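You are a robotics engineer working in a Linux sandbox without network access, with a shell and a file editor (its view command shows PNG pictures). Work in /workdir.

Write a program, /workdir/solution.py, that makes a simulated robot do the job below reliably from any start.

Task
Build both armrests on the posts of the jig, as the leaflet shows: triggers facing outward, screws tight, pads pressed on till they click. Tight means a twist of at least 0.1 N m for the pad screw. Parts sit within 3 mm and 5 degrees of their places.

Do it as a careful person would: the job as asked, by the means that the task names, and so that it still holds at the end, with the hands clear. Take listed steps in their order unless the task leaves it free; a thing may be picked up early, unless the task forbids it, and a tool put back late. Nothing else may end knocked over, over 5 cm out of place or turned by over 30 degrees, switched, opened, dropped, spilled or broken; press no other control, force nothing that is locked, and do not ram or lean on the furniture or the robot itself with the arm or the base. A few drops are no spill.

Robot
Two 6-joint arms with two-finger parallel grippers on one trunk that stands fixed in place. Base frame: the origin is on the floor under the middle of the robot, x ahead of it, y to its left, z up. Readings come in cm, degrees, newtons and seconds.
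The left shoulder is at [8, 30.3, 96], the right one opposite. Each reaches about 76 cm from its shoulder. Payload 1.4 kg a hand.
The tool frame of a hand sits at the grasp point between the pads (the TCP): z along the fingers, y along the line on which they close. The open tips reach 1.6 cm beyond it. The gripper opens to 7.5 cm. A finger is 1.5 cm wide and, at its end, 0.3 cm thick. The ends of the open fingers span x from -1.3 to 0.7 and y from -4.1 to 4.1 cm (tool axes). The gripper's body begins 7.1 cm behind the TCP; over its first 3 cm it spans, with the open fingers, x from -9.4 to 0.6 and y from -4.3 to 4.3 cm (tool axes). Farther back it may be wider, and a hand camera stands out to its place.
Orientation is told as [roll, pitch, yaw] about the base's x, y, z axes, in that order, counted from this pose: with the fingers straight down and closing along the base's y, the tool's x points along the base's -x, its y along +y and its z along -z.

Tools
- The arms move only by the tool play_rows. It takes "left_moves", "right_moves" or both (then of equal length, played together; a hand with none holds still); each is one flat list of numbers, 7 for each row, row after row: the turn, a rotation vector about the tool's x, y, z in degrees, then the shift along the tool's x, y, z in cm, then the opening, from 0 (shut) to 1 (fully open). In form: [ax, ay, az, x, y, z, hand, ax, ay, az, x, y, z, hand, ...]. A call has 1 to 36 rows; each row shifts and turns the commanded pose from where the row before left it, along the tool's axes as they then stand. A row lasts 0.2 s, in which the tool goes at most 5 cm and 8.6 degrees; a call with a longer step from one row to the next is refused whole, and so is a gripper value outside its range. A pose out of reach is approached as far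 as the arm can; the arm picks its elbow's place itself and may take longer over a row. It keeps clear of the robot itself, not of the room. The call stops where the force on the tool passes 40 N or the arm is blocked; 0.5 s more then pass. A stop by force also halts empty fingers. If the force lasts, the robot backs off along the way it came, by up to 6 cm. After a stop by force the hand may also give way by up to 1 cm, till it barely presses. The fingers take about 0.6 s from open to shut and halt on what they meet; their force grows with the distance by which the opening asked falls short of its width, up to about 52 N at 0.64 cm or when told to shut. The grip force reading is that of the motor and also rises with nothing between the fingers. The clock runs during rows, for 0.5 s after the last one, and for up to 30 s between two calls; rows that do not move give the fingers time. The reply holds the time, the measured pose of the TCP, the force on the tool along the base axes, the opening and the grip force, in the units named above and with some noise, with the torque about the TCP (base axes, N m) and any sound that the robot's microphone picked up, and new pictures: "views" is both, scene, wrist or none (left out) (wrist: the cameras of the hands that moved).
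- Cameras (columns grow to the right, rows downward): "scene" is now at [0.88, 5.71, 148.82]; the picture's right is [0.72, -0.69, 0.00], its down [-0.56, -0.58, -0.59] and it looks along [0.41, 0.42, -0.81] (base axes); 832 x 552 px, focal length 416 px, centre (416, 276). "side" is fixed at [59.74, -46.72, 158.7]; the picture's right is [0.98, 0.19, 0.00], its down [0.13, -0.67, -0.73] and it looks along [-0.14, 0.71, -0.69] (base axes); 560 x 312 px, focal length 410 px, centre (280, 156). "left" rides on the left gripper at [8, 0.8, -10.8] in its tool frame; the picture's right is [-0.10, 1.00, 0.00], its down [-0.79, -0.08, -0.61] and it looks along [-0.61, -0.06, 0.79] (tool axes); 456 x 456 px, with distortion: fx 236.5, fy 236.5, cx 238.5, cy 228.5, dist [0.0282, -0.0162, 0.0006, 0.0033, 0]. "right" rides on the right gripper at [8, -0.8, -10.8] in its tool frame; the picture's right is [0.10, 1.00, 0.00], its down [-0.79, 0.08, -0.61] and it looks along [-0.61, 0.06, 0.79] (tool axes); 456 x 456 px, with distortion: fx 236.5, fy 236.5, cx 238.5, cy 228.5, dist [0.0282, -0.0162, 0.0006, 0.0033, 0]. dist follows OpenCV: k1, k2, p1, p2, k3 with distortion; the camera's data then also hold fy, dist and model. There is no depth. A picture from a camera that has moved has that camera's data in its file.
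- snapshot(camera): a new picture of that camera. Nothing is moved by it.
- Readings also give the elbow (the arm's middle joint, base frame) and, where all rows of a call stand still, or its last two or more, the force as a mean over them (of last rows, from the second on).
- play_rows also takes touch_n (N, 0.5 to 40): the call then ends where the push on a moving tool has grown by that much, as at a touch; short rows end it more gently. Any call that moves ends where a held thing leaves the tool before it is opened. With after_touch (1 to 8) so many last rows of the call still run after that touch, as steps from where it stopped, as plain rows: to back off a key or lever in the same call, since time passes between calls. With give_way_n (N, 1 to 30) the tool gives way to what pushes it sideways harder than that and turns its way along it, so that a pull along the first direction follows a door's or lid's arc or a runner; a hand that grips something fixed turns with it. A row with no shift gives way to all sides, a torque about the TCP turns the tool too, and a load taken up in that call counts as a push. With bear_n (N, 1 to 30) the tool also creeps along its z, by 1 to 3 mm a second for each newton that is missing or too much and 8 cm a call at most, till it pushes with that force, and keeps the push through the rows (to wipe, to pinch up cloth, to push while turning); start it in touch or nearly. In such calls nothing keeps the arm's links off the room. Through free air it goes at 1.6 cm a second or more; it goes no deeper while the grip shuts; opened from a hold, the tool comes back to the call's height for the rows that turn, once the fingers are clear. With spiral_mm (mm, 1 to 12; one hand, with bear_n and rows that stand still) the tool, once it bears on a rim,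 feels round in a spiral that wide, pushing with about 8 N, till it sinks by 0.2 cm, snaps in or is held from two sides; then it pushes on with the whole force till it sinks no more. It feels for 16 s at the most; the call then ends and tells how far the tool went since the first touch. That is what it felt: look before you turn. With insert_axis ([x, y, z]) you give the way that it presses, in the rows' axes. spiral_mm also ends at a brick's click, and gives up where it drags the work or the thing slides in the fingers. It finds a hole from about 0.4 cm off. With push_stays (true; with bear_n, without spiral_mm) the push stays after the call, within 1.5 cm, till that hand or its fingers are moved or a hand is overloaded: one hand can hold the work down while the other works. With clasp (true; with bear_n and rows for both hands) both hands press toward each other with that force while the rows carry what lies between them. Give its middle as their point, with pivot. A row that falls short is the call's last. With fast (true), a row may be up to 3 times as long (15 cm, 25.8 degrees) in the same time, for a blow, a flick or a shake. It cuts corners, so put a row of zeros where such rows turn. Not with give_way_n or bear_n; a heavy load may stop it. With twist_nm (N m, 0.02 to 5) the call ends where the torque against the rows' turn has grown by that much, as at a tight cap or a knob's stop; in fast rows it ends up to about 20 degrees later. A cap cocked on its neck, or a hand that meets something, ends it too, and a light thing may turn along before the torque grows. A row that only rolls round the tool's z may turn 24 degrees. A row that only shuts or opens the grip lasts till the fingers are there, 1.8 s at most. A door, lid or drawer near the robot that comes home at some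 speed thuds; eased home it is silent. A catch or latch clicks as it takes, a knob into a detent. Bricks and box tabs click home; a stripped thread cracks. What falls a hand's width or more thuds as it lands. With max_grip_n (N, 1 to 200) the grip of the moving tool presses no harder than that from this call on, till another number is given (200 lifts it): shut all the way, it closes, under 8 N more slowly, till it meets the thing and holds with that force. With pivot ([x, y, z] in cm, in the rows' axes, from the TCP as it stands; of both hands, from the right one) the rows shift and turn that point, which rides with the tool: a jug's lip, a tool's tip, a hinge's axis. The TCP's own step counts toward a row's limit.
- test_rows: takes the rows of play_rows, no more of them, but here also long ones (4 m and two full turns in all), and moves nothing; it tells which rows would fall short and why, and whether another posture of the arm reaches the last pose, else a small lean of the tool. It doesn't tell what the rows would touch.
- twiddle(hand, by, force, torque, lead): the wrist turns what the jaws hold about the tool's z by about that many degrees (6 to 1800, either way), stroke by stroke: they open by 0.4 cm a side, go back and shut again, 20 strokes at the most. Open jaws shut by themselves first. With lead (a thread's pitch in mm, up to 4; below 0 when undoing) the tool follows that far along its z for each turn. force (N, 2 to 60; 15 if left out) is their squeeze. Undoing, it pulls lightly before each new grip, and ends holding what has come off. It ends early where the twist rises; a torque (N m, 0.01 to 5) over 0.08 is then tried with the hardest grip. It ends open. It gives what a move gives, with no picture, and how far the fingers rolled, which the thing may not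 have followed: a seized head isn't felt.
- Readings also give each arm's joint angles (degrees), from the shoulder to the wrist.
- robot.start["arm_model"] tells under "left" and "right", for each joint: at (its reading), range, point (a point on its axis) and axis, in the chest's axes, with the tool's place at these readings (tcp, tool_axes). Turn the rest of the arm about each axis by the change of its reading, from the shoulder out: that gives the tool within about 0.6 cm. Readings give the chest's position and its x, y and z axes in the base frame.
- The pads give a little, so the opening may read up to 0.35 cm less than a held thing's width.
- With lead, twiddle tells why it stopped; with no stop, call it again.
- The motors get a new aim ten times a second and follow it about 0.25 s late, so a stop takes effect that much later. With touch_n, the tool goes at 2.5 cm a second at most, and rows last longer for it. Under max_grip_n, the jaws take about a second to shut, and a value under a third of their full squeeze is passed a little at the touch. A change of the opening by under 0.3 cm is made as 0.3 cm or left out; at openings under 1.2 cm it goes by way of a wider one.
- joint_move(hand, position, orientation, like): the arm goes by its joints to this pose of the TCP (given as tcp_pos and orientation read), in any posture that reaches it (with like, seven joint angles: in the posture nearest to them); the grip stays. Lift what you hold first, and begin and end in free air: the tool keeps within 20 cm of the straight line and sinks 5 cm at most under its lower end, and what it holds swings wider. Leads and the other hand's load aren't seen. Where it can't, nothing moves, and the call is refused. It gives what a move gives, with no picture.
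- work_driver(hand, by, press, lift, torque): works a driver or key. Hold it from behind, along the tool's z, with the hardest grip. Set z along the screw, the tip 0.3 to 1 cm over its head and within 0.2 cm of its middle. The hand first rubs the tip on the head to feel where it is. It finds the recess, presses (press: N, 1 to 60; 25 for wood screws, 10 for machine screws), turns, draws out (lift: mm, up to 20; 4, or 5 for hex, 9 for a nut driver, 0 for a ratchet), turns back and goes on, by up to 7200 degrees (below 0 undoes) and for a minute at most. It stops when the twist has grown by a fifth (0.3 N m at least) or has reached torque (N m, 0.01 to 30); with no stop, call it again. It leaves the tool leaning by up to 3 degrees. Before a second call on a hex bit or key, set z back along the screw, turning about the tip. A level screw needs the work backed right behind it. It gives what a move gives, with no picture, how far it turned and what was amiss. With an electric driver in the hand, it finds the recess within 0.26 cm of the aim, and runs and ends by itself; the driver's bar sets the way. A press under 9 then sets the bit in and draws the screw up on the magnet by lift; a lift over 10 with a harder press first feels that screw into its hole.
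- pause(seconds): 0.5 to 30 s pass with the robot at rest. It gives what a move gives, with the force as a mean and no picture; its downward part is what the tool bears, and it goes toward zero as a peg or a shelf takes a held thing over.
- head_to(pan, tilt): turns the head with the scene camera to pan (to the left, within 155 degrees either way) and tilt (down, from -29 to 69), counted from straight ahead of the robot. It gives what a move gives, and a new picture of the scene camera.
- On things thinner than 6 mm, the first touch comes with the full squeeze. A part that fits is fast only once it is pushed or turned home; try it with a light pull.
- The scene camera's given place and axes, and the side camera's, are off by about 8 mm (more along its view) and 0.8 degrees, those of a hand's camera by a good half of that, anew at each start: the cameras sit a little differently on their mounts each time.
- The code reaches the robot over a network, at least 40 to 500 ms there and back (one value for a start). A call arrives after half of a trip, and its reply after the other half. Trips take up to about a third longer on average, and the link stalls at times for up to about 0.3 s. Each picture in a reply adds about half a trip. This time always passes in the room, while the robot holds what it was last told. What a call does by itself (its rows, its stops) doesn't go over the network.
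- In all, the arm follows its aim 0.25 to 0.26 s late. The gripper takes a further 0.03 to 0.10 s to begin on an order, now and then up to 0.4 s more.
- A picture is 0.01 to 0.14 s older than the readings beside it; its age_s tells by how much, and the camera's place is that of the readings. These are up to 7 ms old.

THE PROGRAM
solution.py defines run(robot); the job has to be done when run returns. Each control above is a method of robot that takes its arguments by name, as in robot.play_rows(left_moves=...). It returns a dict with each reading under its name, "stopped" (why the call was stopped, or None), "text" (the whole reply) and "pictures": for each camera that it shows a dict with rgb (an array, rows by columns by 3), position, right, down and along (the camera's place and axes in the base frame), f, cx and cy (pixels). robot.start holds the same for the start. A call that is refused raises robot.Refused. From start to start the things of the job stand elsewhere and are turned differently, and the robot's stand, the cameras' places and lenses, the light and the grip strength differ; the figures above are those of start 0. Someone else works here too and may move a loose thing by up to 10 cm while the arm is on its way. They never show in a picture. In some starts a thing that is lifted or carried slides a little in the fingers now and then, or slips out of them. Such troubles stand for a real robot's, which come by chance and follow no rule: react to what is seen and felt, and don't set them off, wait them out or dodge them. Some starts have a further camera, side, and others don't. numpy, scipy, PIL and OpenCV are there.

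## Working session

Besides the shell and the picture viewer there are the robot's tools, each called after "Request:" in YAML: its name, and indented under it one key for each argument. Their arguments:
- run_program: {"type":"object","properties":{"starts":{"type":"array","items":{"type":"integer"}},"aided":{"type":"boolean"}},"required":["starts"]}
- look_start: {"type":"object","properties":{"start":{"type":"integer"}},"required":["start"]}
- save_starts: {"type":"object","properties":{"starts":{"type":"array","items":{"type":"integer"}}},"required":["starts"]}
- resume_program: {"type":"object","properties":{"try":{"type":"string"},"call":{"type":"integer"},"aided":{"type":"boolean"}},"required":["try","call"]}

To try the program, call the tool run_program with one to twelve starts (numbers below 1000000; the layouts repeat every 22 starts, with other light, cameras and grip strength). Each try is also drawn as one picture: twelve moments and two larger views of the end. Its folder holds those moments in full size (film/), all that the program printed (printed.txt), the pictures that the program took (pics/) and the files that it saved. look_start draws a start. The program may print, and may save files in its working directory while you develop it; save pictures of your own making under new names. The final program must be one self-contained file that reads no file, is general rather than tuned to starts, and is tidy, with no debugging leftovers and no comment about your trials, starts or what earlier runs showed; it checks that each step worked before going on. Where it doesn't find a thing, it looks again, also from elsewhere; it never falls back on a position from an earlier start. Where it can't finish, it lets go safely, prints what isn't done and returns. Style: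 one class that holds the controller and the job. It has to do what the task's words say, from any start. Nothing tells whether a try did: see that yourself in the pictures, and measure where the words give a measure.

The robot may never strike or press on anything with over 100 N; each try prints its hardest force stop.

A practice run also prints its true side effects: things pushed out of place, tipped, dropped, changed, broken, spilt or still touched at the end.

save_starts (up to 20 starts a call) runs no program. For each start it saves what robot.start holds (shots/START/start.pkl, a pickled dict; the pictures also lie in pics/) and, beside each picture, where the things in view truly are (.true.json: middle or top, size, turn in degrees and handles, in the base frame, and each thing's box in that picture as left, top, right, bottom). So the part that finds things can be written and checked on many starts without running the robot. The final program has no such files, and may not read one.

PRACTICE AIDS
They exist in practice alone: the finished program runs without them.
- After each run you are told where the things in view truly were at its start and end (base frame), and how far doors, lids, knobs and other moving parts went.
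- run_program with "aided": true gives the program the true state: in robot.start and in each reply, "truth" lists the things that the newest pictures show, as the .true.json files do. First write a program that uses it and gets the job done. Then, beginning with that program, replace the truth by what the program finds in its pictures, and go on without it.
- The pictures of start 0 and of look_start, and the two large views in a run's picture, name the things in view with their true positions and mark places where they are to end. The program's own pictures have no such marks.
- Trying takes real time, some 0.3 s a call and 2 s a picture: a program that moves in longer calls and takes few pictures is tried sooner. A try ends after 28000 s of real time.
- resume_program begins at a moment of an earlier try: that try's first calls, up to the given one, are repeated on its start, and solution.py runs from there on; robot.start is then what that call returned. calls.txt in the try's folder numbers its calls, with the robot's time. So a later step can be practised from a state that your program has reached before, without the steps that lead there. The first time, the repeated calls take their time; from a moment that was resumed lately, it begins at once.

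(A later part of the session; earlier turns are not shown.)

```bash
cd /workdir && python3 - <<'E'
from ed import *
sub('b1_shapes.py',"release=0.4) for h in ALL_ROUND for","release=0.4) for h in ALL_ROUND[::2] for")
sub('b1_shapes.py',"'spring': (7.35, [0])","'spring': (7.35, range(0, 360, 30))")
sub('b1_shapes.py',"FINGERTIPS = [0.1, 0, 1.1]","STEPS = ['column', 'trigger', 'spring', 'plate', 'screw', 'pad']\nFINGERTIPS = [0.1, 0, 1.1]")
sub('b3_vision.py',"step=np.zeros(6), loose=False)","step=np.zeros(6), loose=False, sure=False, tries=0)")
sub('b4_detect.py',"def patches(","""def in_view(view, points, others, margin=0.5):
    uv = project(view, points)
    inside = (uv > 30).all(1) & (uv < np.array(view.rgb.shape[1::-1]) - 30).all(1)
    return inside & ~hidden(points, world(view.camera)[:3, 3], [(item, margin) for item in others + view.robot_parts])


def clutter(view, plate, others):
    \"\"\"How strongly something stands out against the floor of a plate, and where along the plate that is.\"\"\"
    x, y = np.meshgrid(np.arange(-1.6, 1.65, 0.1), np.arange(-6.8, 6.85, 0.1))
    floor = np.c_[x.ravel(), y.ravel(), np.full(x.size, 0.2)]
    grey = brightness(view, plate.pose, floor).reshape(x.shape)
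    plain = np.minimum(np.hypot(x, y) - 0.72, np.hypot(x, abs(y) - 3.6) - 0.41) > 0.25
    plain &= in_view(view, apply(plate.pose, floor), others, 0.3).reshape(x.shape)
    odd = plain * np.minimum(abs(grey - median_filter(grey, (55, 1), mode='mirror')), 0.5)
    odd = cv2.GaussianBlur(odd, (0, 0), 3.5, borderType=cv2.BORDER_CONSTANT)
    return odd.max(), y.ravel()[odd.argmax()]


def patches(""")
sub('a_geo.py',"from scipy.optimize","from scipy.ndimage import median_filter\nfrom scipy.optimize")
sub('c_motion.py',"self.things, self.sounds = [], []","self.things, self.sounds, self.posts, self.driver = [], [], [], None")
sub('d_look.py',"""        del self.things[0]
""","""        del self.things[0]
        grid = np.array(list(itertools.product(*(np.arange(*span, 2.0) for span in WORKING_AREA.T), [0.4])))
        cells = apply(self.jig.pose, grid)
        self.cells = cells[(np.hypot(cells[:, 0] - 6, abs(cells[:, 1]) - 30) < 76) & (cells[:, 0] > 20)]
        self.posts = [Record(side=side, parts={}, plan={}, tight=set()) for side in (1, -1)]
        for post, kind in itertools.product(self.posts, ('column', 'plate')):
            seat = self.seats(kind, post)[0]
            post.plan[kind] = body(kind, seat.host.pose @ seat.offset)
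""")
between('d_look.py',"    def take_stock(","    def examine(",'''    def take_stock(self, view, centre, reach):
        """Bring the list of loose parts up to date with what a view shows round a place; notes which of them it shows for sure."""
        view.hand.sigma, view.shown = None, []
        eye = world(view.camera)[:3, 3]
        earlier = [thing for thing in self.things if thing.loose and norm(thing.pose[:2, 3] - centre[:2]) < reach + 2]
        known = [thing for thing in self.things if thing not in earlier or norm(thing.pose[:2, 3] - centre[:2]) > reach]
        earlier = [thing for thing in earlier if thing not in known]
        for kind in LOOKS:
            for score, pose in detect(view, kind, known, centre, reach, 4 + 4 * (kind in SHINY), 9):
                distance = norm(pose[:3, 3] - eye)
                place = apply(inv(self.jig.pose), pose[:3, 3])
                sure = kind not in SHINY or distance < 32
                if not (WORKING_AREA[0] < place[:2]).all() or not (place[:2] < WORKING_AREA[1]).all():
                    continue
                if not sure:
                    good = score > (0.15 if kind == 'screw' else 0.25)
                elif score > 0.25:
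                    pose, share = recognise(view, kind, pose, known)
                    good = share > 0.68 and score + share > 1.15
                else:
                    good = False
                if good:
                    twin = min((t for t in earlier if t.kind == kind), key=lambda t: norm(t.pose[:2, 3] - pose[:2, 3]), default=None)
                    if twin is None or norm(twin.pose[:2, 3] - pose[:2, 3]) > (1.8 if kind in SHINY else 4):
                        twin = body(kind, pose)
                        twin.loose, twin.distance = True, np.inf
                        self.things.append(twin)
                    else:
                        earlier.remove(twin)
                    if distance < max(twin.distance, PARTS[kind].distance + 6):
                        twin.pose, twin.distance, twin.score = pose, distance, score
                    twin.sure |= sure
                    known.append(twin)
                    view.shown += [twin] * sure
        for thing in earlier:
            middle = apply(thing.pose, [PARTS[thing.kind].middle])
            if in_view(view, middle, known)[0] and norm(middle[0] - eye) < (max(thing.distance + 10, 32) if thing.kind in SHINY else 150):
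                self.things.remove(thing)
        view.hand.sigma = HAND_DOUBT
        self.note('stock', centre[:2], [(t.kind[:3], *t.pose[:2, 3].round().astype(int).tolist(), round(t.score, 2)) for t in known if t.loose and (t in view.shown or reach > 20)])

    def survey(self):
        """Take stock of the whole working area with the head camera."""
        view = self.overview()
        view.hand = Record()
        self.take_stock(view, apply(self.jig.pose, [-5, 0, 0]), 60)
        self.unseen = np.where(in_view(view, self.cells, self.things), 0.1, 1.0)

''')
sub('d_look.py',"""        earlier = [thing for thing in self.things if thing.loose and norm(thing.pose[:2, 3] - centre[:2]) < reach + 2]
        known = [thing for thing in self.things if thing not in earlier or norm(thing.pose[:2, 3] - centre[:2]) > reach]
        earlier = [thing for thing in earlier if thing not in known]
""","""        earlier = [thing for thing in self.things if thing.loose and norm(thing.pose[:2, 3] - centre[:2]) < reach]
        known = [thing for thing in self.things if thing not in earlier]
""")
between('d_look.py',"    def examine(",None,'''    def examine(self, place, distance):
        """Look down on a place from close by, and take stock there; returns the view, if there is a way to one."""
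        self.unseen[norm(self.cells - place) < 10] *= 0.5
        for extra in (0, 7, 15):
            options = []
            for arm in self.arms.values():
                if not arm.held:
                    q, rays = self.viewpoints(arm, place, distance - 3 + extra, distance + 3 + extra)
                    merits = np.minimum(unit(rays)[:, 2], 0.93) + 0.1 * np.sign(place[1]) * arm.side - 0.0007 * norm(q - self.joints(arm))
                    options += [(merit + self.random.uniform(0, 0.05), arm, goal) for merit, goal in zip(merits, q)]
            if options and (max(options, key=first)[0] > 0.5 or extra == 15):
                _, arm, goal = max(options, key=first)
                self.park(self.other(arm))
                arm.opening = FULL_OPENING
                view = self.go_and_look(arm, goal)
                self.take_stock(view, place, 13)
                near = (norm(self.cells - place) < 12) & (norm(self.cells - world(view.camera)[:3, 3]) < 31)
                self.unseen[near & in_view(view, self.cells, self.things)] *= 0.05
                return view
        return None

    def look_at(self, thing):
        """See a loose thing anew from close by; returns the view and the thing, or None and None if it is not there."""
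        place = apply(thing.pose, PARTS[thing.kind].middle)
        place[2] = place_beads(thing.pose, box_beads(BOXES[thing.kind]))[:, 2].max() + 0.1
        for _ in range(1 + thing.sure):
            view = self.examine(place, PARTS[thing.kind].distance)
            seen = [other for other in view.shown if other.kind == thing.kind] if view else []
            if thing in self.things and thing not in seen and not thing.sure:
                self.things.remove(thing)
            if seen:
                if thing in self.things and thing not in seen:
                    self.things.remove(thing)
                return view, min(seen, key=lambda other: norm(other.pose[:3, 3] - place))
        if thing in self.things:
            self.things.remove(thing)
        return None, None

    def locate(self, kind, count, sweep=True):
        """Look about till so many loose parts of a kind are known for sure; returns whether they are."""
        while sum(thing.sure for thing in self.loose(kind)) < count:
            guesses = [thing for thing in self.loose(kind) if not thing.sure]
            free = box_gap(np.c_[self.cells, np.zeros(len(self.cells))][:, None], *self.obstacles()) > 0.2
            hopes = (norm(self.cells[:, None] - self.cells) < 9) @ (self.unseen * free)
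            if guesses:
                self.look_at(max(guesses, key=lambda thing: thing.score))
            elif sweep and hopes.max() > 1.2:
                self.examine(self.cells[(hopes * free).argmax()], 20)
            else:
                return False
        return True

''')
sub('d_look.py',"""            if thing in self.things and thing not in seen and not thing.sure:
                self.things.remove(thing)
            if seen:
                if thing in self.things and thing not in seen:
                    self.things.remove(thing)
                return view, min(seen, key=lambda other: norm(other.pose[:3, 3] - place))
        if thing in self.things:
            self.things.remove(thing)
        return None, None
""","""            if seen:
                break
        if thing not in seen:
            self.forget(thing)
        return view, min(seen, key=lambda other: norm(other.pose[:3, 3] - place), default=None)
""")
sub('d_look.py',"or None and None if it is not there","which is None if it is not there")
sub('d_look.py',"    def take_stock(","""    def forget(self, thing):
        self.things = [other for other in self.things if other is not thing]

    def take_stock(""")

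between('f_job.py',"    def find(self, kind):","    def release(",'''    def find(self, kind):
        """A loose part of this kind, and the close view in which it has just been seen."""
        for _ in range(6):
            if not any(thing.sure for thing in self.loose(kind)):
                self.survey()
                self.locate(kind, 1)
            known = [thing for thing in self.loose(kind) if thing.sure]
            if not known:
                break
            view, thing = self.look_at(min(known, key=lambda thing: thing.tries))
            if thing:
                return view, thing
        raise Missing('no %s was found' % kind)

    def pick(self, arm, thing, grasp):
        kind = thing.kind
        self.park(self.other(arm))
        above = inverse(arm, shift(z=3.5) @ thing.pose @ grasp.approach)
        arm.opening = next((opening for opening in (7.5, 6, 4.5, 3) if opening > grasp.opening
                            and self.clearance(arm, above, opening) > 1), grasp.opening)
        view = self.go_and_look(arm, above)
        others = [t for t in self.things if t is not thing]
        options = []
        for pose in [thing.pose] + [pose for _, pose in detect(view, kind, others, thing.pose[:3, 3], 1.5, int(kind in SHINY), 9)]:
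            part = resting(kind, shift(*(pose - thing.pose)[:2, 3]) @ thing.pose, 0.5, 3)
            view.hand.step = np.zeros(6)
            share = fit([(view, part)], others + [part], (4, 3, 2, 2), 5)[0, 1]
            options.append((share, world(part), view.hand.step))
        share, pose, view.hand.step = max(options, key=first)
        self.note('pre-grasp', np.array([o[0] for o in options]), pose[:3,3]-thing.pose[:3,3], view.hand.step, pictures=[(view, [body(kind, pose)])])
        if share < 0.5:
            raise Trouble('the %s is no longer where it was' % kind)
        thing.pose = pose
        self.trust(arm, view.hand)
        goal = thing.pose @ grasp.approach
        self.jaws(arm, grasp.opening)
        self.line(arm, shift(z=0.6) @ goal)
        self.settle(arm, goal, FINGERTIPS, -0.12, 0.12, 0.08)
        miss = to_step(inv(self.tool(arm)) @ goal)
        self.jaws(arm, 0, PARTS[kind].squeeze)
        arm.held, arm.grip, arm.grip_width = thing, from_step(miss * [1, 0, 1, 0, 1, 0]) @ inv(grasp.pose), grasp.width
        self.note('gripped', miss, arm.width, self.reply[arm.name + '_grasp_force'])
        self.line(arm, shift(z=3.5) @ goal, learn=0)
        if grasp.twists and kind == 'screw':
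            arm.grip_width = max(arm.width, 0.7)
        self.check_grip(arm)

    def check_grip(self, arm):
        if abs(arm.width - arm.grip_width + 0.1) > 0.4:
            raise Trouble('the %s is not in the fingers as it should be' % arm.held.kind)

''')
between('f_job.py',"    def put_down(","    def post_observer(",'''    def put_down(self, arm, pose):
        goal = pose @ inv(arm.grip)
        goal = shift(z=max(0, TABLE + 0.06 - apply(goal, FINGER[:, :3])[:, 2].min())) @ goal
        self.travel(arm, shift(z=3) @ goal)
        self.line(arm, shift(z=0.4) @ goal)
        self.settle(arm, goal, FINGERTIPS, 0.1, 0.5, 0.2)
        height = apply(self.tool(arm), FINGERTIPS)[2] - apply(goal, FINGERTIPS)[2]
        self.probe(arm, FINGERTIPS, height + 0.1, height - 0.2)
        arm.held.pose, arm.held.distance = pose, np.inf
        self.release(arm, [0, 0, 3.5])

    def set_aside(self, arm):
        stages = self.staging_poses(arm.held)
        self.put_down(arm, stages[self.best_pose(arm, shift(z=0.3) @ stages, 3.2)])

    def tip_out(self, arm, end, away):
        """Tilt the held plate over a free spot, clear of a place, so that what lies in it slides off one end."""
        stages = self.staging_poses(arm.held)
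        stages = stages[norm(stages[:, :2, 3] - away[:2]) > 10]
        options, boxes = [], self.obstacles([arm.held])
        for side, low in itertools.product((1, -1), repeat=2):
            corner = shift(2 * side, 7 * low)
            tilts = np.array([shift(z=0.7) @ shift(x=2 * side) @ rot(X, -low * angle) @ rot(Y, side * min(angle, 18)) @ inv(corner)
                              for angle in range(0, 61, 10)])
            poses = stages[:, None] @ tilts
            costs = self.put_costs(arm, arm.held, poses.reshape(-1, 4, 4), [grasp(inv(arm.grip), arm.width)], 1).reshape(len(stages), -1)
            room = box_gap(np.c_[apply(stages, [0, 3 * low, 0.5]), np.zeros(len(stages))][:, None], *boxes)
            for path, cost in zip(poses, costs.max(1) + (low != end) + 0.2 * np.maximum(9 - room, 0) + self.random.uniform(0, 0.6, len(stages))):
                options.append((cost, path @ inv(arm.grip)))
        for cost, path in sorted(options, key=first)[:40]:
            if np.isfinite(cost) and self.clearance(arm, inverse(arm, path), partner=False).min() > 0.4:
                self.travel(arm, shift(z=2.5) @ path[0])
                self.drive(arm, inverse(arm, path).repeat(2, 0), learn=0)
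                self.play(arm, [arm.aim + (-1) ** k * np.array([0, 0, 0, 1.5, 1.5, 4]) for k in range(8)] + [arm.aim], hold=3)
                self.note('tipped', cost, arm.held.pose[:3, 3])
                self.line(arm, shift(z=1) @ path[-1], learn=0)
                return
        raise Trouble('there is no room to tip the plate out')

''')
between('f_job.py',"    def insert(self","    # ------------------------------------------------------------ the driver",'''    def lay_plate(self, arm, seat):
        """With the spring in the plate's middle hole, lay the plate so that its screw holes lie over the column's."""
        for _ in range(4):
            self.hoist(arm, self.tip(arm), 0.3 - self.miss(arm, seat)[2])
            self.hover(arm, seat, 0, highest=0.5)
            self.probe(arm, self.tip(arm), self.miss(arm, seat)[2] + 0.05, self.miss(arm, seat)[2] - 0.2)
            self.measure(arm, seat.host)
            self.note('laid', self.misfit(arm.held, seat))
            if self.misfit(arm.held, seat)[0] < 0.08:
                return

    def seat_pad(self, arm, seat):
        """Hook the pad's pocket over one corner of the plate, draw it against the plate's end and side, and level it."""
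        def askew(side, end, roll, pitch, across, along, height=0):
            return (seat.host.pose @ seat.offset @ shift(-1.9 * side, 7 * end, 1.1 + height) @ rot(Y, side * roll) @ rot(X, -end * pitch)
                    @ shift(side * (1.9 + across), end * (along - 7)) @ inv(arm.grip))

        self.approach(arm, seat)
        corners = sorted(itertools.product((1, -1), repeat=2), key=lambda signs: -joint_room(inverse(arm, askew(*signs, 6, 2.5, 0, 0, 0.9))))
        for side, end in corners:
            point, axes = self.tip(arm), (seat.host.pose @ seat.offset)[:3, :3] * [side, end, 1]
            self.line(arm, askew(side, end, 6, 2.5, 0.3, 0.3, 0.9))
            self.settle(arm, askew(side, end, 6, 2.5, 0.3, 0.3), point, 0.6, 1.1, 0.08, 4, 0.6)
            for pose, force in (((6, 2.5, 0.3, 0.3), [0, 0, -3]), ((6, 2.5, 0.3, 0), [0, -3, -2.5]), ((6, 0, 0.3, 0), [0, -2.5, -3]),
                                ((6, 0, 0, 0), [-4, 0, -3]), ((0, 0, 0, 0, -0.5), [-3, 0, -5]), ((0, 0, 0, 0, -0.9), [0, 0, -6])):
                self.lean(arm, askew(side, end, *pose), point, axes @ force)
            self.lean(arm, self.tool(arm), point, [0, 0, -1], 2)
            self.measure(arm, seat.host)
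            self.note('pad', self.misfit(arm.held, seat))
            if self.misfit(arm.held, seat)[1] < 0.55:
                return
            self.line(arm, self.over(arm, seat, seat.part.entry + 0.8), learn=0)
            self.check_grip(arm)
            self.measure(arm, seat.host)
        raise Trouble('the pad does not go onto its plate')

    def press_home(self, pad):
        """Press on the middle of a pad with shut fingers, harder each time, till it clicks."""
        point, top, options = [0.1, 0, 1.5], apply(pad.pose, [0, 0, 2.72]), []
        tools = np.array([pinch(*top, heading, tilt) for heading in range(-80, 81, 10) for tilt in range(0, 61, 4)])
        for arm in self.arms.values():
            for tool, cost in zip(tools, self.grasp_costs(arm, pad, tools, 0, 2.5)):
                if np.isfinite(cost):
                    q = inverse(arm, tool)
                    way = apply(tool, point) - link_poses(arm, q)[2][:3, 3]
                    force = np.r_[way[:2] / max(-way[2], norm(way[:2]) / 0.4), -1]
                    options.append((cost + 30 * abs(self.lead(arm, q, (point, force))).max(), arm, tool, force))
        if not options:
            raise Trouble('no hand reaches the top of the pad')
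        cost, arm, tool, force = min(options, key=first)
        self.note('press', cost, arm.name, inverse(arm, tool), force)
        self.park(self.other(arm))
        self.travel(arm, shift(z=2.5) @ tool)
        self.jaws(arm, 0, 20)
        self.line(arm, shift(z=-0.2) @ tool, learn=0)
        for newtons in (18, 22, 26, 30, 34, 38):
            self.bear(arm, inverse(arm, tool), point, 5)
            self.lean(arm, tool, point, newtons * force, 4, 2)
            self.note('  pressed', newtons, apply(self.tool(arm), point) - top, self.reply[arm.name + '_wrist_force'])
            self.lean(arm, tool, point, [0, 0, -3], 3, 0)
            if self.heard('snap'):
                break
        self.line(arm, shift(z=2.5) @ tool, learn=0)
        if not self.heard('snap'):
            raise Trouble('the pad did not click')

    def heard(self, word):
        return any(word in sound for sound in self.sounds)

    def insert(self, arm, seat, release):
        """Put the held part into its seat and let go of it."""
        thing, self.sounds = arm.held, []
        if thing.kind == 'pad':
            self.seat_pad(arm, seat)
        else:
            self.enter(arm, seat)
        if thing.kind == 'column':
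            self.slide_down(arm, seat)
        elif thing.kind == 'plate':
            self.lay_plate(arm, seat)
        elif thing.kind != 'pad' and self.miss(arm, seat)[2] > release + 0.1:
            self.probe(arm, self.tip(arm), self.miss(arm, seat)[2] - release, 0)
        self.note('down', self.miss(arm, seat))
        self.release(arm, [0, 0, 3.5])
        thing.pose, thing.loose = seat.host.pose @ shift(z=seat.part.stand) @ seat.offset, False
        share = self.inspect(thing, arm)
        self.note('INSERTED', thing.kind, share, self.misfit(thing, seat))
        found = to_step(inv(seat.host.pose @ seat.offset) @ thing.pose)
        thing.pose = thing.usual = seat.host.pose @ seat.offset @ from_step(found * [1, 1, 0, 0, 0, 1] * (thing.kind in ('trigger', 'plate'))) @ shift(z=seat.part.stand)
        seat.post.parts[seat.name] = thing

    def misfit(self, thing, seat):
        """How far the marks of a part lie beside their places at the most, and how far over them."""
        marks = PARTS[thing.kind].marks
        misses = apply(inv(seat.host.pose) @ thing.pose, marks) - apply(seat.offset, marks)
        return np.array([norm(misses[:, :2]).max(), misses[:, 2].max()])

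    def inspect(self, thing, arm):
        """Find where a part has come to rest on the jig; returns how much of its outline is seen there."""
        views = self.views(arm, self.other(arm))
        part = loosened(thing.kind, thing.pose, [0.3, 0.3, 0.5, 4, 4, 4], thing.pose @ shift(*PARTS[thing.kind].middle))
        fixed = [t for t in self.things if not t.loose and t.kind in ('jig', 'column', 'trigger', 'plate') and t is not thing]
        others = [part] + [t for t in self.things if t is not thing]
        results = fit([(view, item) for item in [part] + fixed for view in views], others, (5, 4, 3, 2, 2), 3)[:2]
        self.note('inspected', results, part.parent.step, pictures=[(view, [part]) for view in views])
        thing.pose = world(part)
        return results[:, 0] @ results[:, 1] / max(results[:, 0].sum(), 1)

    def seats(self, kind, post, hole=0):
        """The poses in which a part may go onto a post; hole tells a screw's place along the column's top."""
        height, yaws = SEATS[kind]
        if kind == 'column':
            host, offsets = self.jig, [shift(0, 7 * post.side, height) @ rot(Z, 90 * post.side)]
        else:
            host = {**post.plan, **post.parts}['plate' if kind == 'pad' else 'column']
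            offsets = [shift(1.35 * (kind == 'trigger'), hole, height) @ rot(Z, yaw) for yaw in yaws]
        return [Record(post=post, name=hole or kind, part=PARTS[kind], host=host, offset=offset) for offset in offsets]

    def open_seats(self, kind):
        """The seats that a part of this kind may take next. Of a post's screws the far one comes first, so no hand passes over one."""
        seats = []
        for post in self.posts:
            for name in [name for name in (holes(post) if kind == 'screw' else [kind]) if name not in post.parts][:1]:
                seats += self.seats(kind, post, name if kind == 'screw' else 0)
        return seats

''')
sub('b1_shapes.py',"def grasp(pose",'''def holes(post):
    """The places of the far and the near screw along the top of a post's column."""
    return -3.6 * post.side, 3.6 * post.side


def grasp(pose''')
sub('b1_shapes.py','''    """A step did not work."""
''','''    """A step did not work."""


class Missing(Trouble):
    """A part is nowhere to be seen."""
''')
sub('c_motion.py',"force, rows=5):","force, rows=5, stay=5):")
sub('c_motion.py',"""        aims = [*aims[1:], *[aims[-1]] * 5]
        sizes = [0.75] * (len(aims) - len(TREMOR)) + TREMOR
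        return self.play(arm, [aim + (-1) ** k * sizes[k] * WRIST for k, aim in enumerate(aims)])""","""        aims = [*aims[1:], *[aims[-1]] * stay]
        sizes = ([0.75] * len(aims) + TREMOR)[-len(aims):]
        return self.play(arm, [aim + (-1) ** k * sizes[k] * WRIST for k, aim in enumerate(aims)])""")
between('f_job.py',"        grasps = grasp_set('driver')","        if not np.isfinite(cost):",'''        grasps = GRASPS['driver']

        def costs(arm):
            return self.put_costs(arm, self.driver, [self.driver.pose], grasps, 7.5)[0] + sum(
                self.put_costs(arm, self.driver, [seat.host.pose @ seat.offset for seat in seats], grasps, 2.5).min(0) for seats in screws)

        cost, arm, grasp = min(((cost, arm, grasp.pose) for arm in self.arms.values() for cost, grasp in zip(costs(arm), grasps)), key=first)
''')
sub('f_job.py',"grasps.widths[0]","grasps[0].width")
between('f_job.py',"    def best_seat(","    def set_bit(","")
sub('f_job.py',"any('click' in sound for sound in self.sounds)","self.heard('click')")
open('/workdir/src/g_main.py','w').write('''
    # ------------------------------------------------------------ the job

    def take_inventory(self):
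        """Find all loose parts; a screw may also lie in a plate."""
        self.survey()
        for kind in ('pad', 'column', 'plate', 'trigger', 'spring'):
            self.locate(kind, 2)
        if not self.locate('screw', 4, sweep=False):
            riders = 0
            for plate in self.loose('plate'):
                view, plate = self.look_at(plate)
                riders += bool(plate and self.rider(view, plate))
            if not self.locate('screw', 4 - riders):
                self.doubtful = self.loose('plate')
        self.things = [thing for thing in self.things if thing.sure or not thing.loose]

    def rider(self, view, plate):
        """The end of a plate near which a screw lies in it, or 0."""
        if sum(thing.sure for thing in self.loose('screw')) >= 4 or plate.tries > 4:
            return 0
        strength, place = clutter(view, plate, [thing for thing in self.things if thing is not plate])
        self.note('clutter', strength, place, pictures=[(view, [plate])])
        return np.copysign(1, place) if strength > 0.06 or plate in self.doubtful else 0

    def gather(self, step):
        """Bring those parts of later steps into the open that the growing armrests would put out of reach."""
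        for thing in [thing for thing in self.things if thing.loose and thing.sure and thing.tries < 3]:
            before = STEPS[:STEPS.index(thing.kind)]
            if step not in before or thing not in self.things or norm(thing.pose[:2, 3] - self.jig.pose[:2, 3]) > 28:
                continue
            present, grasps = self.things, list(twisted_grasps(thing))
            now = self.pick_costs(thing, grasps).min()
            self.things = [other for other in present if not (other.loose and other.kind in before)] + [
                part for post in self.posts for kind, part in post.plan.items() if kind in before]
            later = self.pick_costs(thing, grasps).min()
            self.things = present
            if later > max(now + 0.3, 1.3):
                self.note('GATHER', thing.kind, thing.pose[:2, 3], now, later)
                self.attempt(lambda: self.carry(*self.look_at(thing), False))

    def carry(self, view, thing, direct=True):
        """Take a part that a view has just shown one move nearer to its seat."""
        if thing is None:
            raise Trouble('a part is no longer where it was')
        thing.tries += 1
        end = self.rider(view, thing) if thing.kind == 'plate' and direct else 0
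        move = self.choose_move(thing, self.open_seats(thing.kind), direct and not end)
        self.note('MOVE', thing.kind, thing.pose[:2, 3], move.arm.name, move.cost, move.seat and (move.seat.post.side, move.seat.name), bool(move.grasp.twists), inverse(move.arm, thing.pose @ move.grasp.approach), inverse(move.arm, move.target @ move.grasp.pose))
        self.pick(move.arm, thing, move.grasp)
        if move.seat:
            self.insert(move.arm, move.seat, move.grasp.release)
            return
        if end:
            self.doubtful = [plate for plate in self.doubtful if plate is not thing]
            self.tip_out(move.arm, end, move.target[:3, 3])
        self.put_down(move.arm, move.target)
        if end:
            self.survey()
            self.locate('screw', 4, sweep=False)

    def attempt(self, action):
        """Do something; if it goes wrong, free the hands and look over the bench again. Returns whether it went well."""
        try:
            action()
            return True
        except Missing:
            raise
        except Trouble as trouble:
            print('Trying again:', trouble)
            self.note('TROUBLE', trouble)
            self.free_hands()
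            self.survey()
            return False

    def free_hands(self):
        """Draw the hands back from whatever they are near, and put away what they hold."""
        for arm in self.arms.values():
            if arm.held and arm.width < 0.25:
                self.forget(arm.held)
                arm.held = None
            for _ in range(5):
                higher = shift(z=2) @ self.tool(arm)
                if self.clearance(arm, self.joints(arm), partner=False) < 1 and joint_room(inverse(arm, higher)) > 0:
                    self.line(arm, higher, learn=0)
        for arm in self.arms.values():
            if arm.held is self.driver is not None:
                self.stow_driver(arm)
            elif arm.held:
                self.park(self.other(arm))
                self.set_aside(arm)

    def mount_all(self, kind):
        """Bring parts of one kind to all their seats."""
        self.gather(kind)
        for _ in range(7 * PARTS[kind].count):
            if not self.open_seats(kind):
                return
            self.attempt(lambda: self.carry(*self.find(kind)))
            self.checkpoint(kind + str(self.n))
            self.press_pads()
        if self.open_seats(kind):
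            raise Trouble('a %s could not be mounted' % kind)

    def press_pads(self):
        for post in self.posts:
            if 'pad' in post.parts and 'pad' not in post.tight:
                if not any(self.attempt(lambda: self.press_home(post.parts['pad'])) for _ in range(2)):
                    raise Trouble('a pad did not click')
                post.tight.add('pad')

    def tighten(self):
        """Drive home all screws that are not yet tight."""
        screws = [(post, hole) for post in self.posts for hole in holes(post) if hole not in post.tight]
        if screws:
            arm = self.draw_driver([self.seats('bit', *screw) for screw in screws])
            for post, hole in screws:
                for _ in range(3):
                    seats = self.seats('bit', post, hole)
                    seat = seats[self.best_pose(arm, [seat.host.pose @ seat.offset for seat in seats], seats[0].part.entry + 1.5)]
                    self.set_bit(arm, seat)
                    if self.run_screw(arm, seat):
                        post.tight.add(hole)
                        self.note('TIGHT', post.side, hole)
                        break
                else:
                    raise Trouble('a screw does not come tight')
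            self.stow_driver(arm)

    def build(self):
        if not self.posts:
            self.set_up()
            self.checkpoint('setup')
        if not hasattr(self, 'doubtful'):
            self.doubtful = []
            self.take_inventory()
            self.checkpoint('inventory')
        for kind in STEPS[:-1]:
            if self.open_seats(kind):
                self.mount_all(kind)
        if not any(self.attempt(self.tighten) for _ in range(3)):
            raise Trouble('the screws could not be tightened')
        self.checkpoint('tight')
        self.mount_all('pad')
        self.park(*self.arms.values())
''')
E
cat > full.py <<'E'
from devb import *
import json
def run(robot):
    state=None
    if robot.start['time_s']>1:
        state=json.load(open('/workdir/resume.json'))
        if isinstance(state,list): state=min(state,key=lambda f:abs(pickle.load(open(f,'rb')).get('when',0)-robot.start['time_s']))
    D=Dev(robot,state)
    try: D.build();D.note('DONE')
    except Exception: D.note('FAILED',traceback.format_exc()[-700:])
    finally: D.save()
E
python3 - <<'E'
s=open('/workdir/devb.py').read()
s=s.replace("""    def checkpoint(s,tag):
""","""    def checkpoint(s,tag):
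        s.when=s.reply['time_s'];s.truths(tag)
""")
s=s.replace("    def mark(s","""    def truths(s,tag):
        T=[t for t in getattr(s,'seen_truth',{}).values()]
        s.note('  truth',' '.join('%s(%.1f %.1f %.1f y%s t%s)'%(KIND[t['name']][:3],*t['centre'],t.get('yaw') and int(t['yaw']),t.get('tilt')) for t in T if t['centre'][2]>79.5 and KIND[t['name']]!='driver' or t.get('tilt',0)>4 and KIND[t['name']]!='screw'))
    def mark(s""")
s=s.replace("        extra=[l for","        if d.get('truth') and d.get('pictures'): s.seen_truth={(t['name'],tuple(t['centre'])):t for t in d['truth'] if t['name'] in KIND}\n        extra=[l for")
open('/workdir/devb.py','w').write(s)
E
echo "import sys;sys.path.insert(0,'/workdir')
from full import run" > solution.py
cat > t63.py <<'E'
from t58 import *
import time
for s in (0,3,4,9,12,19,21):
    D=scene(s);P=parts(D);D.things+=P;D.cells=None
    D.posts = [Record(side=side, parts={}, plan={}, tight=set()) for side in (1, -1)]
    for post, kind in itertools.product(D.posts, ('column', 'plate')):
        seat = D.seats(kind, post)[0];post.plan[kind] = body(kind, seat.host.pose @ seat.offset)
    if s==12: t=body('screw',flat(50,-30,0)@RESTS['screw'][1][0]);t.loose=True;P=[t];D.things.append(t)
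    for t in P:
        t0=time.time()
        try: m=D.choose_move(t,D.open_seats(t.kind));r=(m.arm.name,round(m.cost,1),m.seat is not None,bool(m.grasp.twists),m.grasp.opening)
        except Trouble as e: r=e
        if not isinstance(r,tuple) or not r[2]: print(s,t.kind,t.pose[:2,3].round(),r,round(time.time()-t0,1))
E
python3 t63.py
```

```text
0 plate [64. 22.] ('left', np.float64(4.5), False, True, np.float64(5.5)) 1.7
0 screw [47. 16.] ('left', np.float64(4.6), False, False, 1.85) 2.3
0 pad [79. 15.] no grasp brings the pad to its place 1.0
3 trigger [65. 24.] ('left', np.float64(4.7), False, True, np.float64(7.5)) 1.0
4 column [ 63. -35.] ('right', np.float64(6.7), False, True, np.float64(7.2)) 2.5
4 screw [43. 20.] ('left', np.float64(4.3), False, False, 1.85) 4.8
9 column [71. -0.] ('right', np.float64(7.2), False, True, np.float64(6.2)) 2.2
9 screw [47.  6.] ('left', np.float64(4.3), False, False, 1.85) 4.2
9 screw [50.  8.] ('left', np.float64(4.2), False, False, 1.85) 4.2
12 screw [ 50. -30.] no grasp brings the screw to its place 5.0
19 column [50. 39.] ('left', np.float64(3.9), False, False, 4.7) 2.2
19 column [66.  3.] ('left', np.float64(6.3), False, True, np.float64(5.3)) 2.5
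19 pad [65. 40.] ('left', np.float64(8.4), False, True, np.float64(7.4)) 0.8
19 screw [38. 19.] ('left', np.float64(4.1), False, False, 1.85) 4.6
21 screw [64. 20.] ('left', np.float64(6.3), False, True, np.float64(2.8)) 4.3
21 pad [ 61. -21.] ('right', np.float64(3.4), False, False, 6.300000000000001) 0.8
```

```bash
cd /workdir && python3 - <<'E'
from ed import *
sub('b1_shapes.py',"twists=()):","twists=(), approach=None):")
sub('b1_shapes.py','''the part then turns into line"""
    return Record(pose=pose, approach=pose,''','''the part then turns into line
    approach: the tool's pose at the pick, if the part is to be let go in another\"\"\"
    return Record(pose=pose, approach=pose if approach is None else approach,''')
sub('b1_shapes.py',"""             + [grasp(inv(RESTS['screw'][1][0]) @ pinch(0, 0, 0.95, h, t), 0.5, twists=ALL_ROUND)
                for h in (0, 180) for t in (-55, -45, 45, 55)],""","""             + [grasp(inv(RESTS['screw'][0][0]) @ pinch(0, 0, 0.6, 0, t - 62), 0.5, twists=ALL_ROUND,
                      approach=inv(RESTS['screw'][1][0]) @ pinch(0, 0, 0.95, 0, t)) for t in (38, 46, 54)],""")
sub('b1_shapes.py',"tool = thing.pose @ rough.pose","tool = thing.pose @ rough.approach")
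E
sed -i 's/for s in (0,3,4,9,12,19,21)/for s in (12,)/' t63.py; python3 t63.py
```

```text
12 screw [ 50. -30.] ('right', np.float64(5.5), False, True, np.float64(2.3)) 5.2
```

Request:
run_program:
  starts: [1,7,12,20]
  aided: true

```text
start 1: the program ran to its end; ended at 119 s after 27 calls; force stops 0; side effects: none; picture: runs/052_start1/film.png
truly, at the start (base frame, cm): arm column middle [64.3, 12.9, 78.2], turned -157.0 degrees; height trigger middle [50.9, 15.8, 74.8], turned 174.0 degrees; trigger spring middle [35.8, -6.5, 74.9], turned 57.0 degrees; pad plate middle [44.5, 26.0, 74.5], turned -63.0 degrees; arm column middle [32.7, -29.2, 78.2], turned 54.0 degrees; height trigger middle [35.0, 5.6, 74.8], turned 13.0 degrees; trigger spring middle [47.3, -16.8, 74.9], turned -21.0 degrees; pad plate middle [53.0, -24.6, 74.5], turned 108.0 degrees; pad screw middle [64.0, -23.2, 74.4], turned 13.0 degrees; pad screw middle [37.7, -15.6, 74.4], turned -73.0 degrees; arm pad middle [58.5, 40.8, 75.4], turned 92.0 degrees; pad screw middle [43.5, 13.0, 74.4], turned 89.0 degrees; pad screw middle [49.9, 11.4, 74.4], turned 55.0 degrees; arm pad middle [45.2, -41.6, 75.4], turned 79.0 degrees; electric cross screwdriver middle [70.0, -18.8, 89.9], turned -90.0 degrees; cross screwdriver middle [70.0, -27.3, 84.1], turned -90.0 degrees
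truly, at the end (base frame, cm): arm column middle [64.3, 12.9, 78.2], turned -157.0 degrees; height trigger middle [50.9, 15.8, 74.8], turned 174.0 degrees; trigger spring middle [35.8, -6.5, 74.9], turned 57.0 degrees; pad plate middle [44.5, 26.0, 74.5], turned -63.0 degrees; arm column middle [32.7, -29.2, 78.2], turned 54.0 degrees; height trigger middle [35.0, 5.6, 74.8], turned 13.0 degrees; trigger spring middle [47.3, -16.8, 74.9], turned -21.0 degrees; pad plate middle [53.0, -24.6, 74.5], turned 108.0 degrees; pad screw middle [37.7, -15.6, 74.4], turned -73.0 degrees; arm pad middle [58.5, 40.8, 75.4], turned 92.0 degrees; pad screw middle [43.5, 13.0, 74.4], turned 89.0 degrees; pad screw middle [49.9, 11.4, 74.4], turned 55.0 degrees; arm pad middle [45.2, -41.6, 75.4], turned 79.0 degrees
truly, parts that move: way bar (green end pushed in: it drives in; red: o slides from -5 (shut) to 5 (open) mm: 5 at the start, 5 to 5 on the way, 5 at the end; electric cross screwdriver shaft turns from 0 (shut) to 360 (open) degrees: 0 at the start, 0 to 0 on the way, 0 at the end

start 7: the program ran to its end; ended at 123 s after 28 calls; force stops 0; side effects: none; picture: runs/052_start7/film.png
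truly, at the start (base frame, cm): arm column middle [45.8, 10.3, 78.2], turned -106.0 degrees; height trigger middle [33.4, 2.4, 74.8], turned -93.0 degrees; trigger spring middle [55.2, 11.0, 74.9], turned 106.0 degrees; pad plate middle [55.7, 19.2, 74.5], turned -86.0 degrees; arm column middle [48.7, -23.8, 78.2], turned -83.0 degrees; height trigger middle [29.5, -31.9, 74.8], turned -118.0 degrees; trigger spring middle [45.2, 0.8, 74.9], turned -39.0 degrees; pad plate middle [53.6, -32.7, 74.5], turned -88.0 degrees; pad screw middle [32.0, 25.4, 74.4], turned 139.0 degrees; pad screw middle [57.1, 17.9, 75.1], turned 52.0 degrees; arm pad middle [51.8, 36.2, 75.4], turned 32.0 degrees; pad screw middle [28.7, 10.5, 74.4], turned 135.0 degrees; arm pad middle [55.3, -44.9, 75.4], turned 92.0 degrees; edge strip middle [54.1, -54.0, 74.4], turned -90.0 degrees; back slat middle [55.6, -59.0, 75.4], turned 0.0 degrees; back slat middle [55.6, -64.0, 75.4], turned 0.0 degrees
truly, at the end (base frame, cm): arm column middle [45.8, 10.3, 78.2], turned -106.0 degrees; height trigger middle [33.4, 2.4, 74.8], turned -93.0 degrees; pad plate middle [55.7, 19.2, 74.5], turned -86.0 degrees; arm column middle [48.7, -23.8, 78.2], turned -83.0 degrees; height trigger middle [29.5, -31.9, 74.8], turned -118.0 degrees; trigger spring middle [45.2, 0.8, 74.9], turned -39.0 degrees; pad plate middle [53.6, -32.7, 74.5], turned -88.0 degrees; pad screw middle [32.0, 25.4, 74.4], turned 139.0 degrees; arm pad middle [51.8, 36.2, 75.4], turned 32.0 degrees; pad screw middle [63.7, -10.5, 74.4], turned 144.0 degrees; pad screw middle [28.7, 10.5, 74.4], turned 135.0 degrees; arm pad middle [55.3, -44.9, 75.4], turned 92.0 degrees
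truly, parts that move: electric cross screwdriver shaft turns from 0 (shut) to 360 (open) degrees: 0 at the start, 0 to 0 on the way, 0 at the end; way bar (green end pushed in: it drives in; red: o slides from -5 (shut) to 5 (open) mm: 5 at the start, 5 to 5 on the way, 5 at the end

start 12: the program ran to its end; ended at 120 s after 28 calls; force stops 0; side effects: none; picture: runs/052_start12/film.png
truly, at the start (base frame, cm): arm column middle [51.2, 33.4, 78.2], turned 56.0 degrees; height trigger middle [49.2, -26.6, 74.8], turned -43.0 degrees; trigger spring middle [51.1, -18.6, 74.9], turned 17.0 degrees; pad plate middle [59.3, 10.5, 74.5], turned -67.0 degrees; arm column middle [41.5, -28.9, 78.2], turned -162.0 degrees; height trigger middle [30.7, -30.3, 74.8], turned -26.0 degrees; pad plate middle [56.0, -37.4, 74.5], turned 74.0 degrees; pad screw middle [47.4, 11.0, 74.4], turned -39.0 degrees; pad screw middle [57.6, -34.8, 74.9], turned 63.0 degrees; arm pad middle [59.2, 21.4, 75.4], turned -94.0 degrees; pad screw middle [38.9, -8.9, 74.4], turned -150.0 degrees; arm pad middle [50.7, -51.3, 75.4], turned -85.0 degrees; short gas lift middle [41.6, 61.5, 84.1], turned -90.0 degrees; plate screw middle [38.5, 71.5, 75.8], turned -90.0 degrees; cross screwdriver middle [60.5, 60.2, 84.1], turned -90.0 degrees; plate screw middle [41.9, 71.5, 75.8], turned -90.0 degrees
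truly, at the end (base frame, cm): arm column middle [51.2, 33.4, 78.2], turned 56.0 degrees; height trigger middle [49.2, -26.6, 74.8], turned -43.0 degrees; trigger spring middle [51.1, -18.6, 74.9], turned 17.0 degrees; pad plate middle [59.3, 10.5, 74.5], turned -67.0 degrees; arm column middle [41.5, -28.9, 78.2], turned -162.0 degrees; height trigger middle [30.7, -30.3, 74.8], turned -26.0 degrees; trigger spring middle [71.4, -20.4, 74.9], turned 43.0 degrees; pad plate middle [56.0, -37.4, 74.5], turned 74.0 degrees; pad screw middle [47.4, 11.0, 74.4], turned -39.0 degrees; pad screw middle [57.6, -34.8, 74.9], turned 63.0 degrees; arm pad middle [59.2, 21.4, 75.4], turned -94.0 degrees; pad screw middle [38.9, -8.9, 74.4], turned -150.0 degrees; pad screw middle [55.5, -29.2, 74.4], turned -16.0 degrees; arm pad middle [50.7, -51.3, 75.4], turned -85.0 degrees
truly, parts that move: way bar (green end pushed in: it drives in; red: o slides from -5 (shut) to 5 (open) mm: 5 at the start, 5 to 5 on the way, 5 at the end; electric cross screwdriver shaft turns from 0 (shut) to 360 (open) degrees: 0 at the start, 0 to 0 on the way, 0 at the end

start 20: the program ran to its end; ended at 119 s after 29 calls; force stops 0; side effects: none; picture: runs/052_start20/film.png
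truly, at the start (base frame, cm): arm column middle [58.1, 15.9, 78.2], turned 70.0 degrees; height trigger middle [46.6, 5.9, 74.8], turned -129.0 degrees; trigger spring middle [35.9, -17.0, 74.9], turned 69.0 degrees; pad plate middle [38.2, 17.0, 74.5], turned -21.0 degrees; arm column middle [34.9, -24.5, 78.2], turned 6.0 degrees; height trigger middle [37.2, 3.9, 74.8], turned 120.0 degrees; trigger spring middle [27.1, -22.5, 74.9], turned 118.0 degrees; pad plate middle [53.8, -27.9, 74.5], turned -62.0 degrees; pad screw middle [42.1, -24.4, 74.4], turned 158.0 degrees; pad screw middle [24.1, -29.8, 74.4], turned 137.0 degrees; arm pad middle [47.1, 39.8, 75.4], turned -120.0 degrees; pad screw middle [42.4, -20.6, 74.4], turned 77.0 degrees; pad screw middle [23.1, -22.0, 74.4], turned 115.0 degrees; arm pad middle [44.6, -44.1, 75.4], turned -113.0 degrees; short gas lift middle [36.6, 66.5, 84.1], turned -90.0 degrees; cross screwdriver middle [55.5, 65.2, 84.1], turned -90.0 degrees
truly, at the end (base frame, cm): arm column middle [58.1, 15.9, 78.2], turned 70.0 degrees; height trigger middle [46.6, 5.9, 74.8], turned -129.0 degrees; trigger spring middle [35.9, -17.0, 74.9], turned 69.0 degrees; pad plate middle [38.2, 17.0, 74.5], turned -21.0 degrees; arm column middle [34.9, -24.5, 78.2], turned 6.0 degrees; height trigger middle [37.2, 3.9, 74.8], turned 120.0 degrees; trigger spring middle [27.1, -22.5, 74.9], turned 118.0 degrees; pad plate middle [53.8, -27.9, 74.5], turned -62.0 degrees; arm pad middle [47.1, 39.8, 75.4], turned -120.0 degrees; pad screw middle [42.4, -20.6, 74.4], turned 77.0 degrees; arm pad middle [44.6, -44.1, 75.4], turned -113.0 degrees
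truly, parts that move: way bar (green end pushed in: it drives in; red: o slides from -5 (shut) to 5 (open) mm: 5 at the start, 5 to 5 on the way, 5 at the end; electric cross screwdriver shaft turns from 0 (shut) to 360 (open) degrees: 0 at the start, 0 to 0 on the way, 0 at the end
```

```bash
cd /workdir; ls runs | tail -8; tail -25 runs/052_start1/notes.txt | cut -c1-220; wc -l src/*.py
```

```text
048_start14
049_start14
050_start14
051_start14
052_start1
052_start12
052_start20
052_start7
16 camera 1 0.98 [8.00 -0.98 -11]
17 camera 1 0.96 [7.96 -0.94 -11]
18 camera 1 0.97 [7.93 -0.89 -11]
19 camera 1 0.97 [7.89 -0.84 -11]
25   truth 
25 CHECKPOINT setup t=110 real=87
27 FAILED Traceback (most recent call last):
  File "/workdir/full.py", line 9, in run
    try: D.build();D.note('DONE')
         ~~~~~~~^^
  File "/tmp/SRC.py", line 2120, in build
    self.take_inventory()
    ~~~~~~~~~~~~~~~~~~~^^
  File "/tmp/SRC.py", line 1990, in take_inventory
    self.survey()
    ~~~~~~~~~~~^^
  File "/tmp/SRC.py", line 1424, in survey
    self.take_stock(view, apply(self.jig.pose, [-5, 0, 0]), 60)
    ~~~~~~~~~~~~~~~^^^^^^^^^^^^^^^^^^^^^^^^^^^^^^^^^^^^^^^^^^^^
  File "/tmp/SRC.py", line 1412, in take_stock
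    view.shown += [twin] * sure
                  ~~~~~~~^~~~~~
TypeError: can't multiply sequence by non-int of type 'numpy.bool'

27 END t=118 real=97 cpu=8
   201 src/a_geo.py
   152 src/b1_shapes.py
    89 src/b2_models.py
   268 src/b3_vision.py
   153 src/b4_detect.py
   297 src/c_motion.py
   314 src/d_look.py
    90 src/e_plan.py
   420 src/f_job.py
   145 src/g_main.py
  2129 total
```

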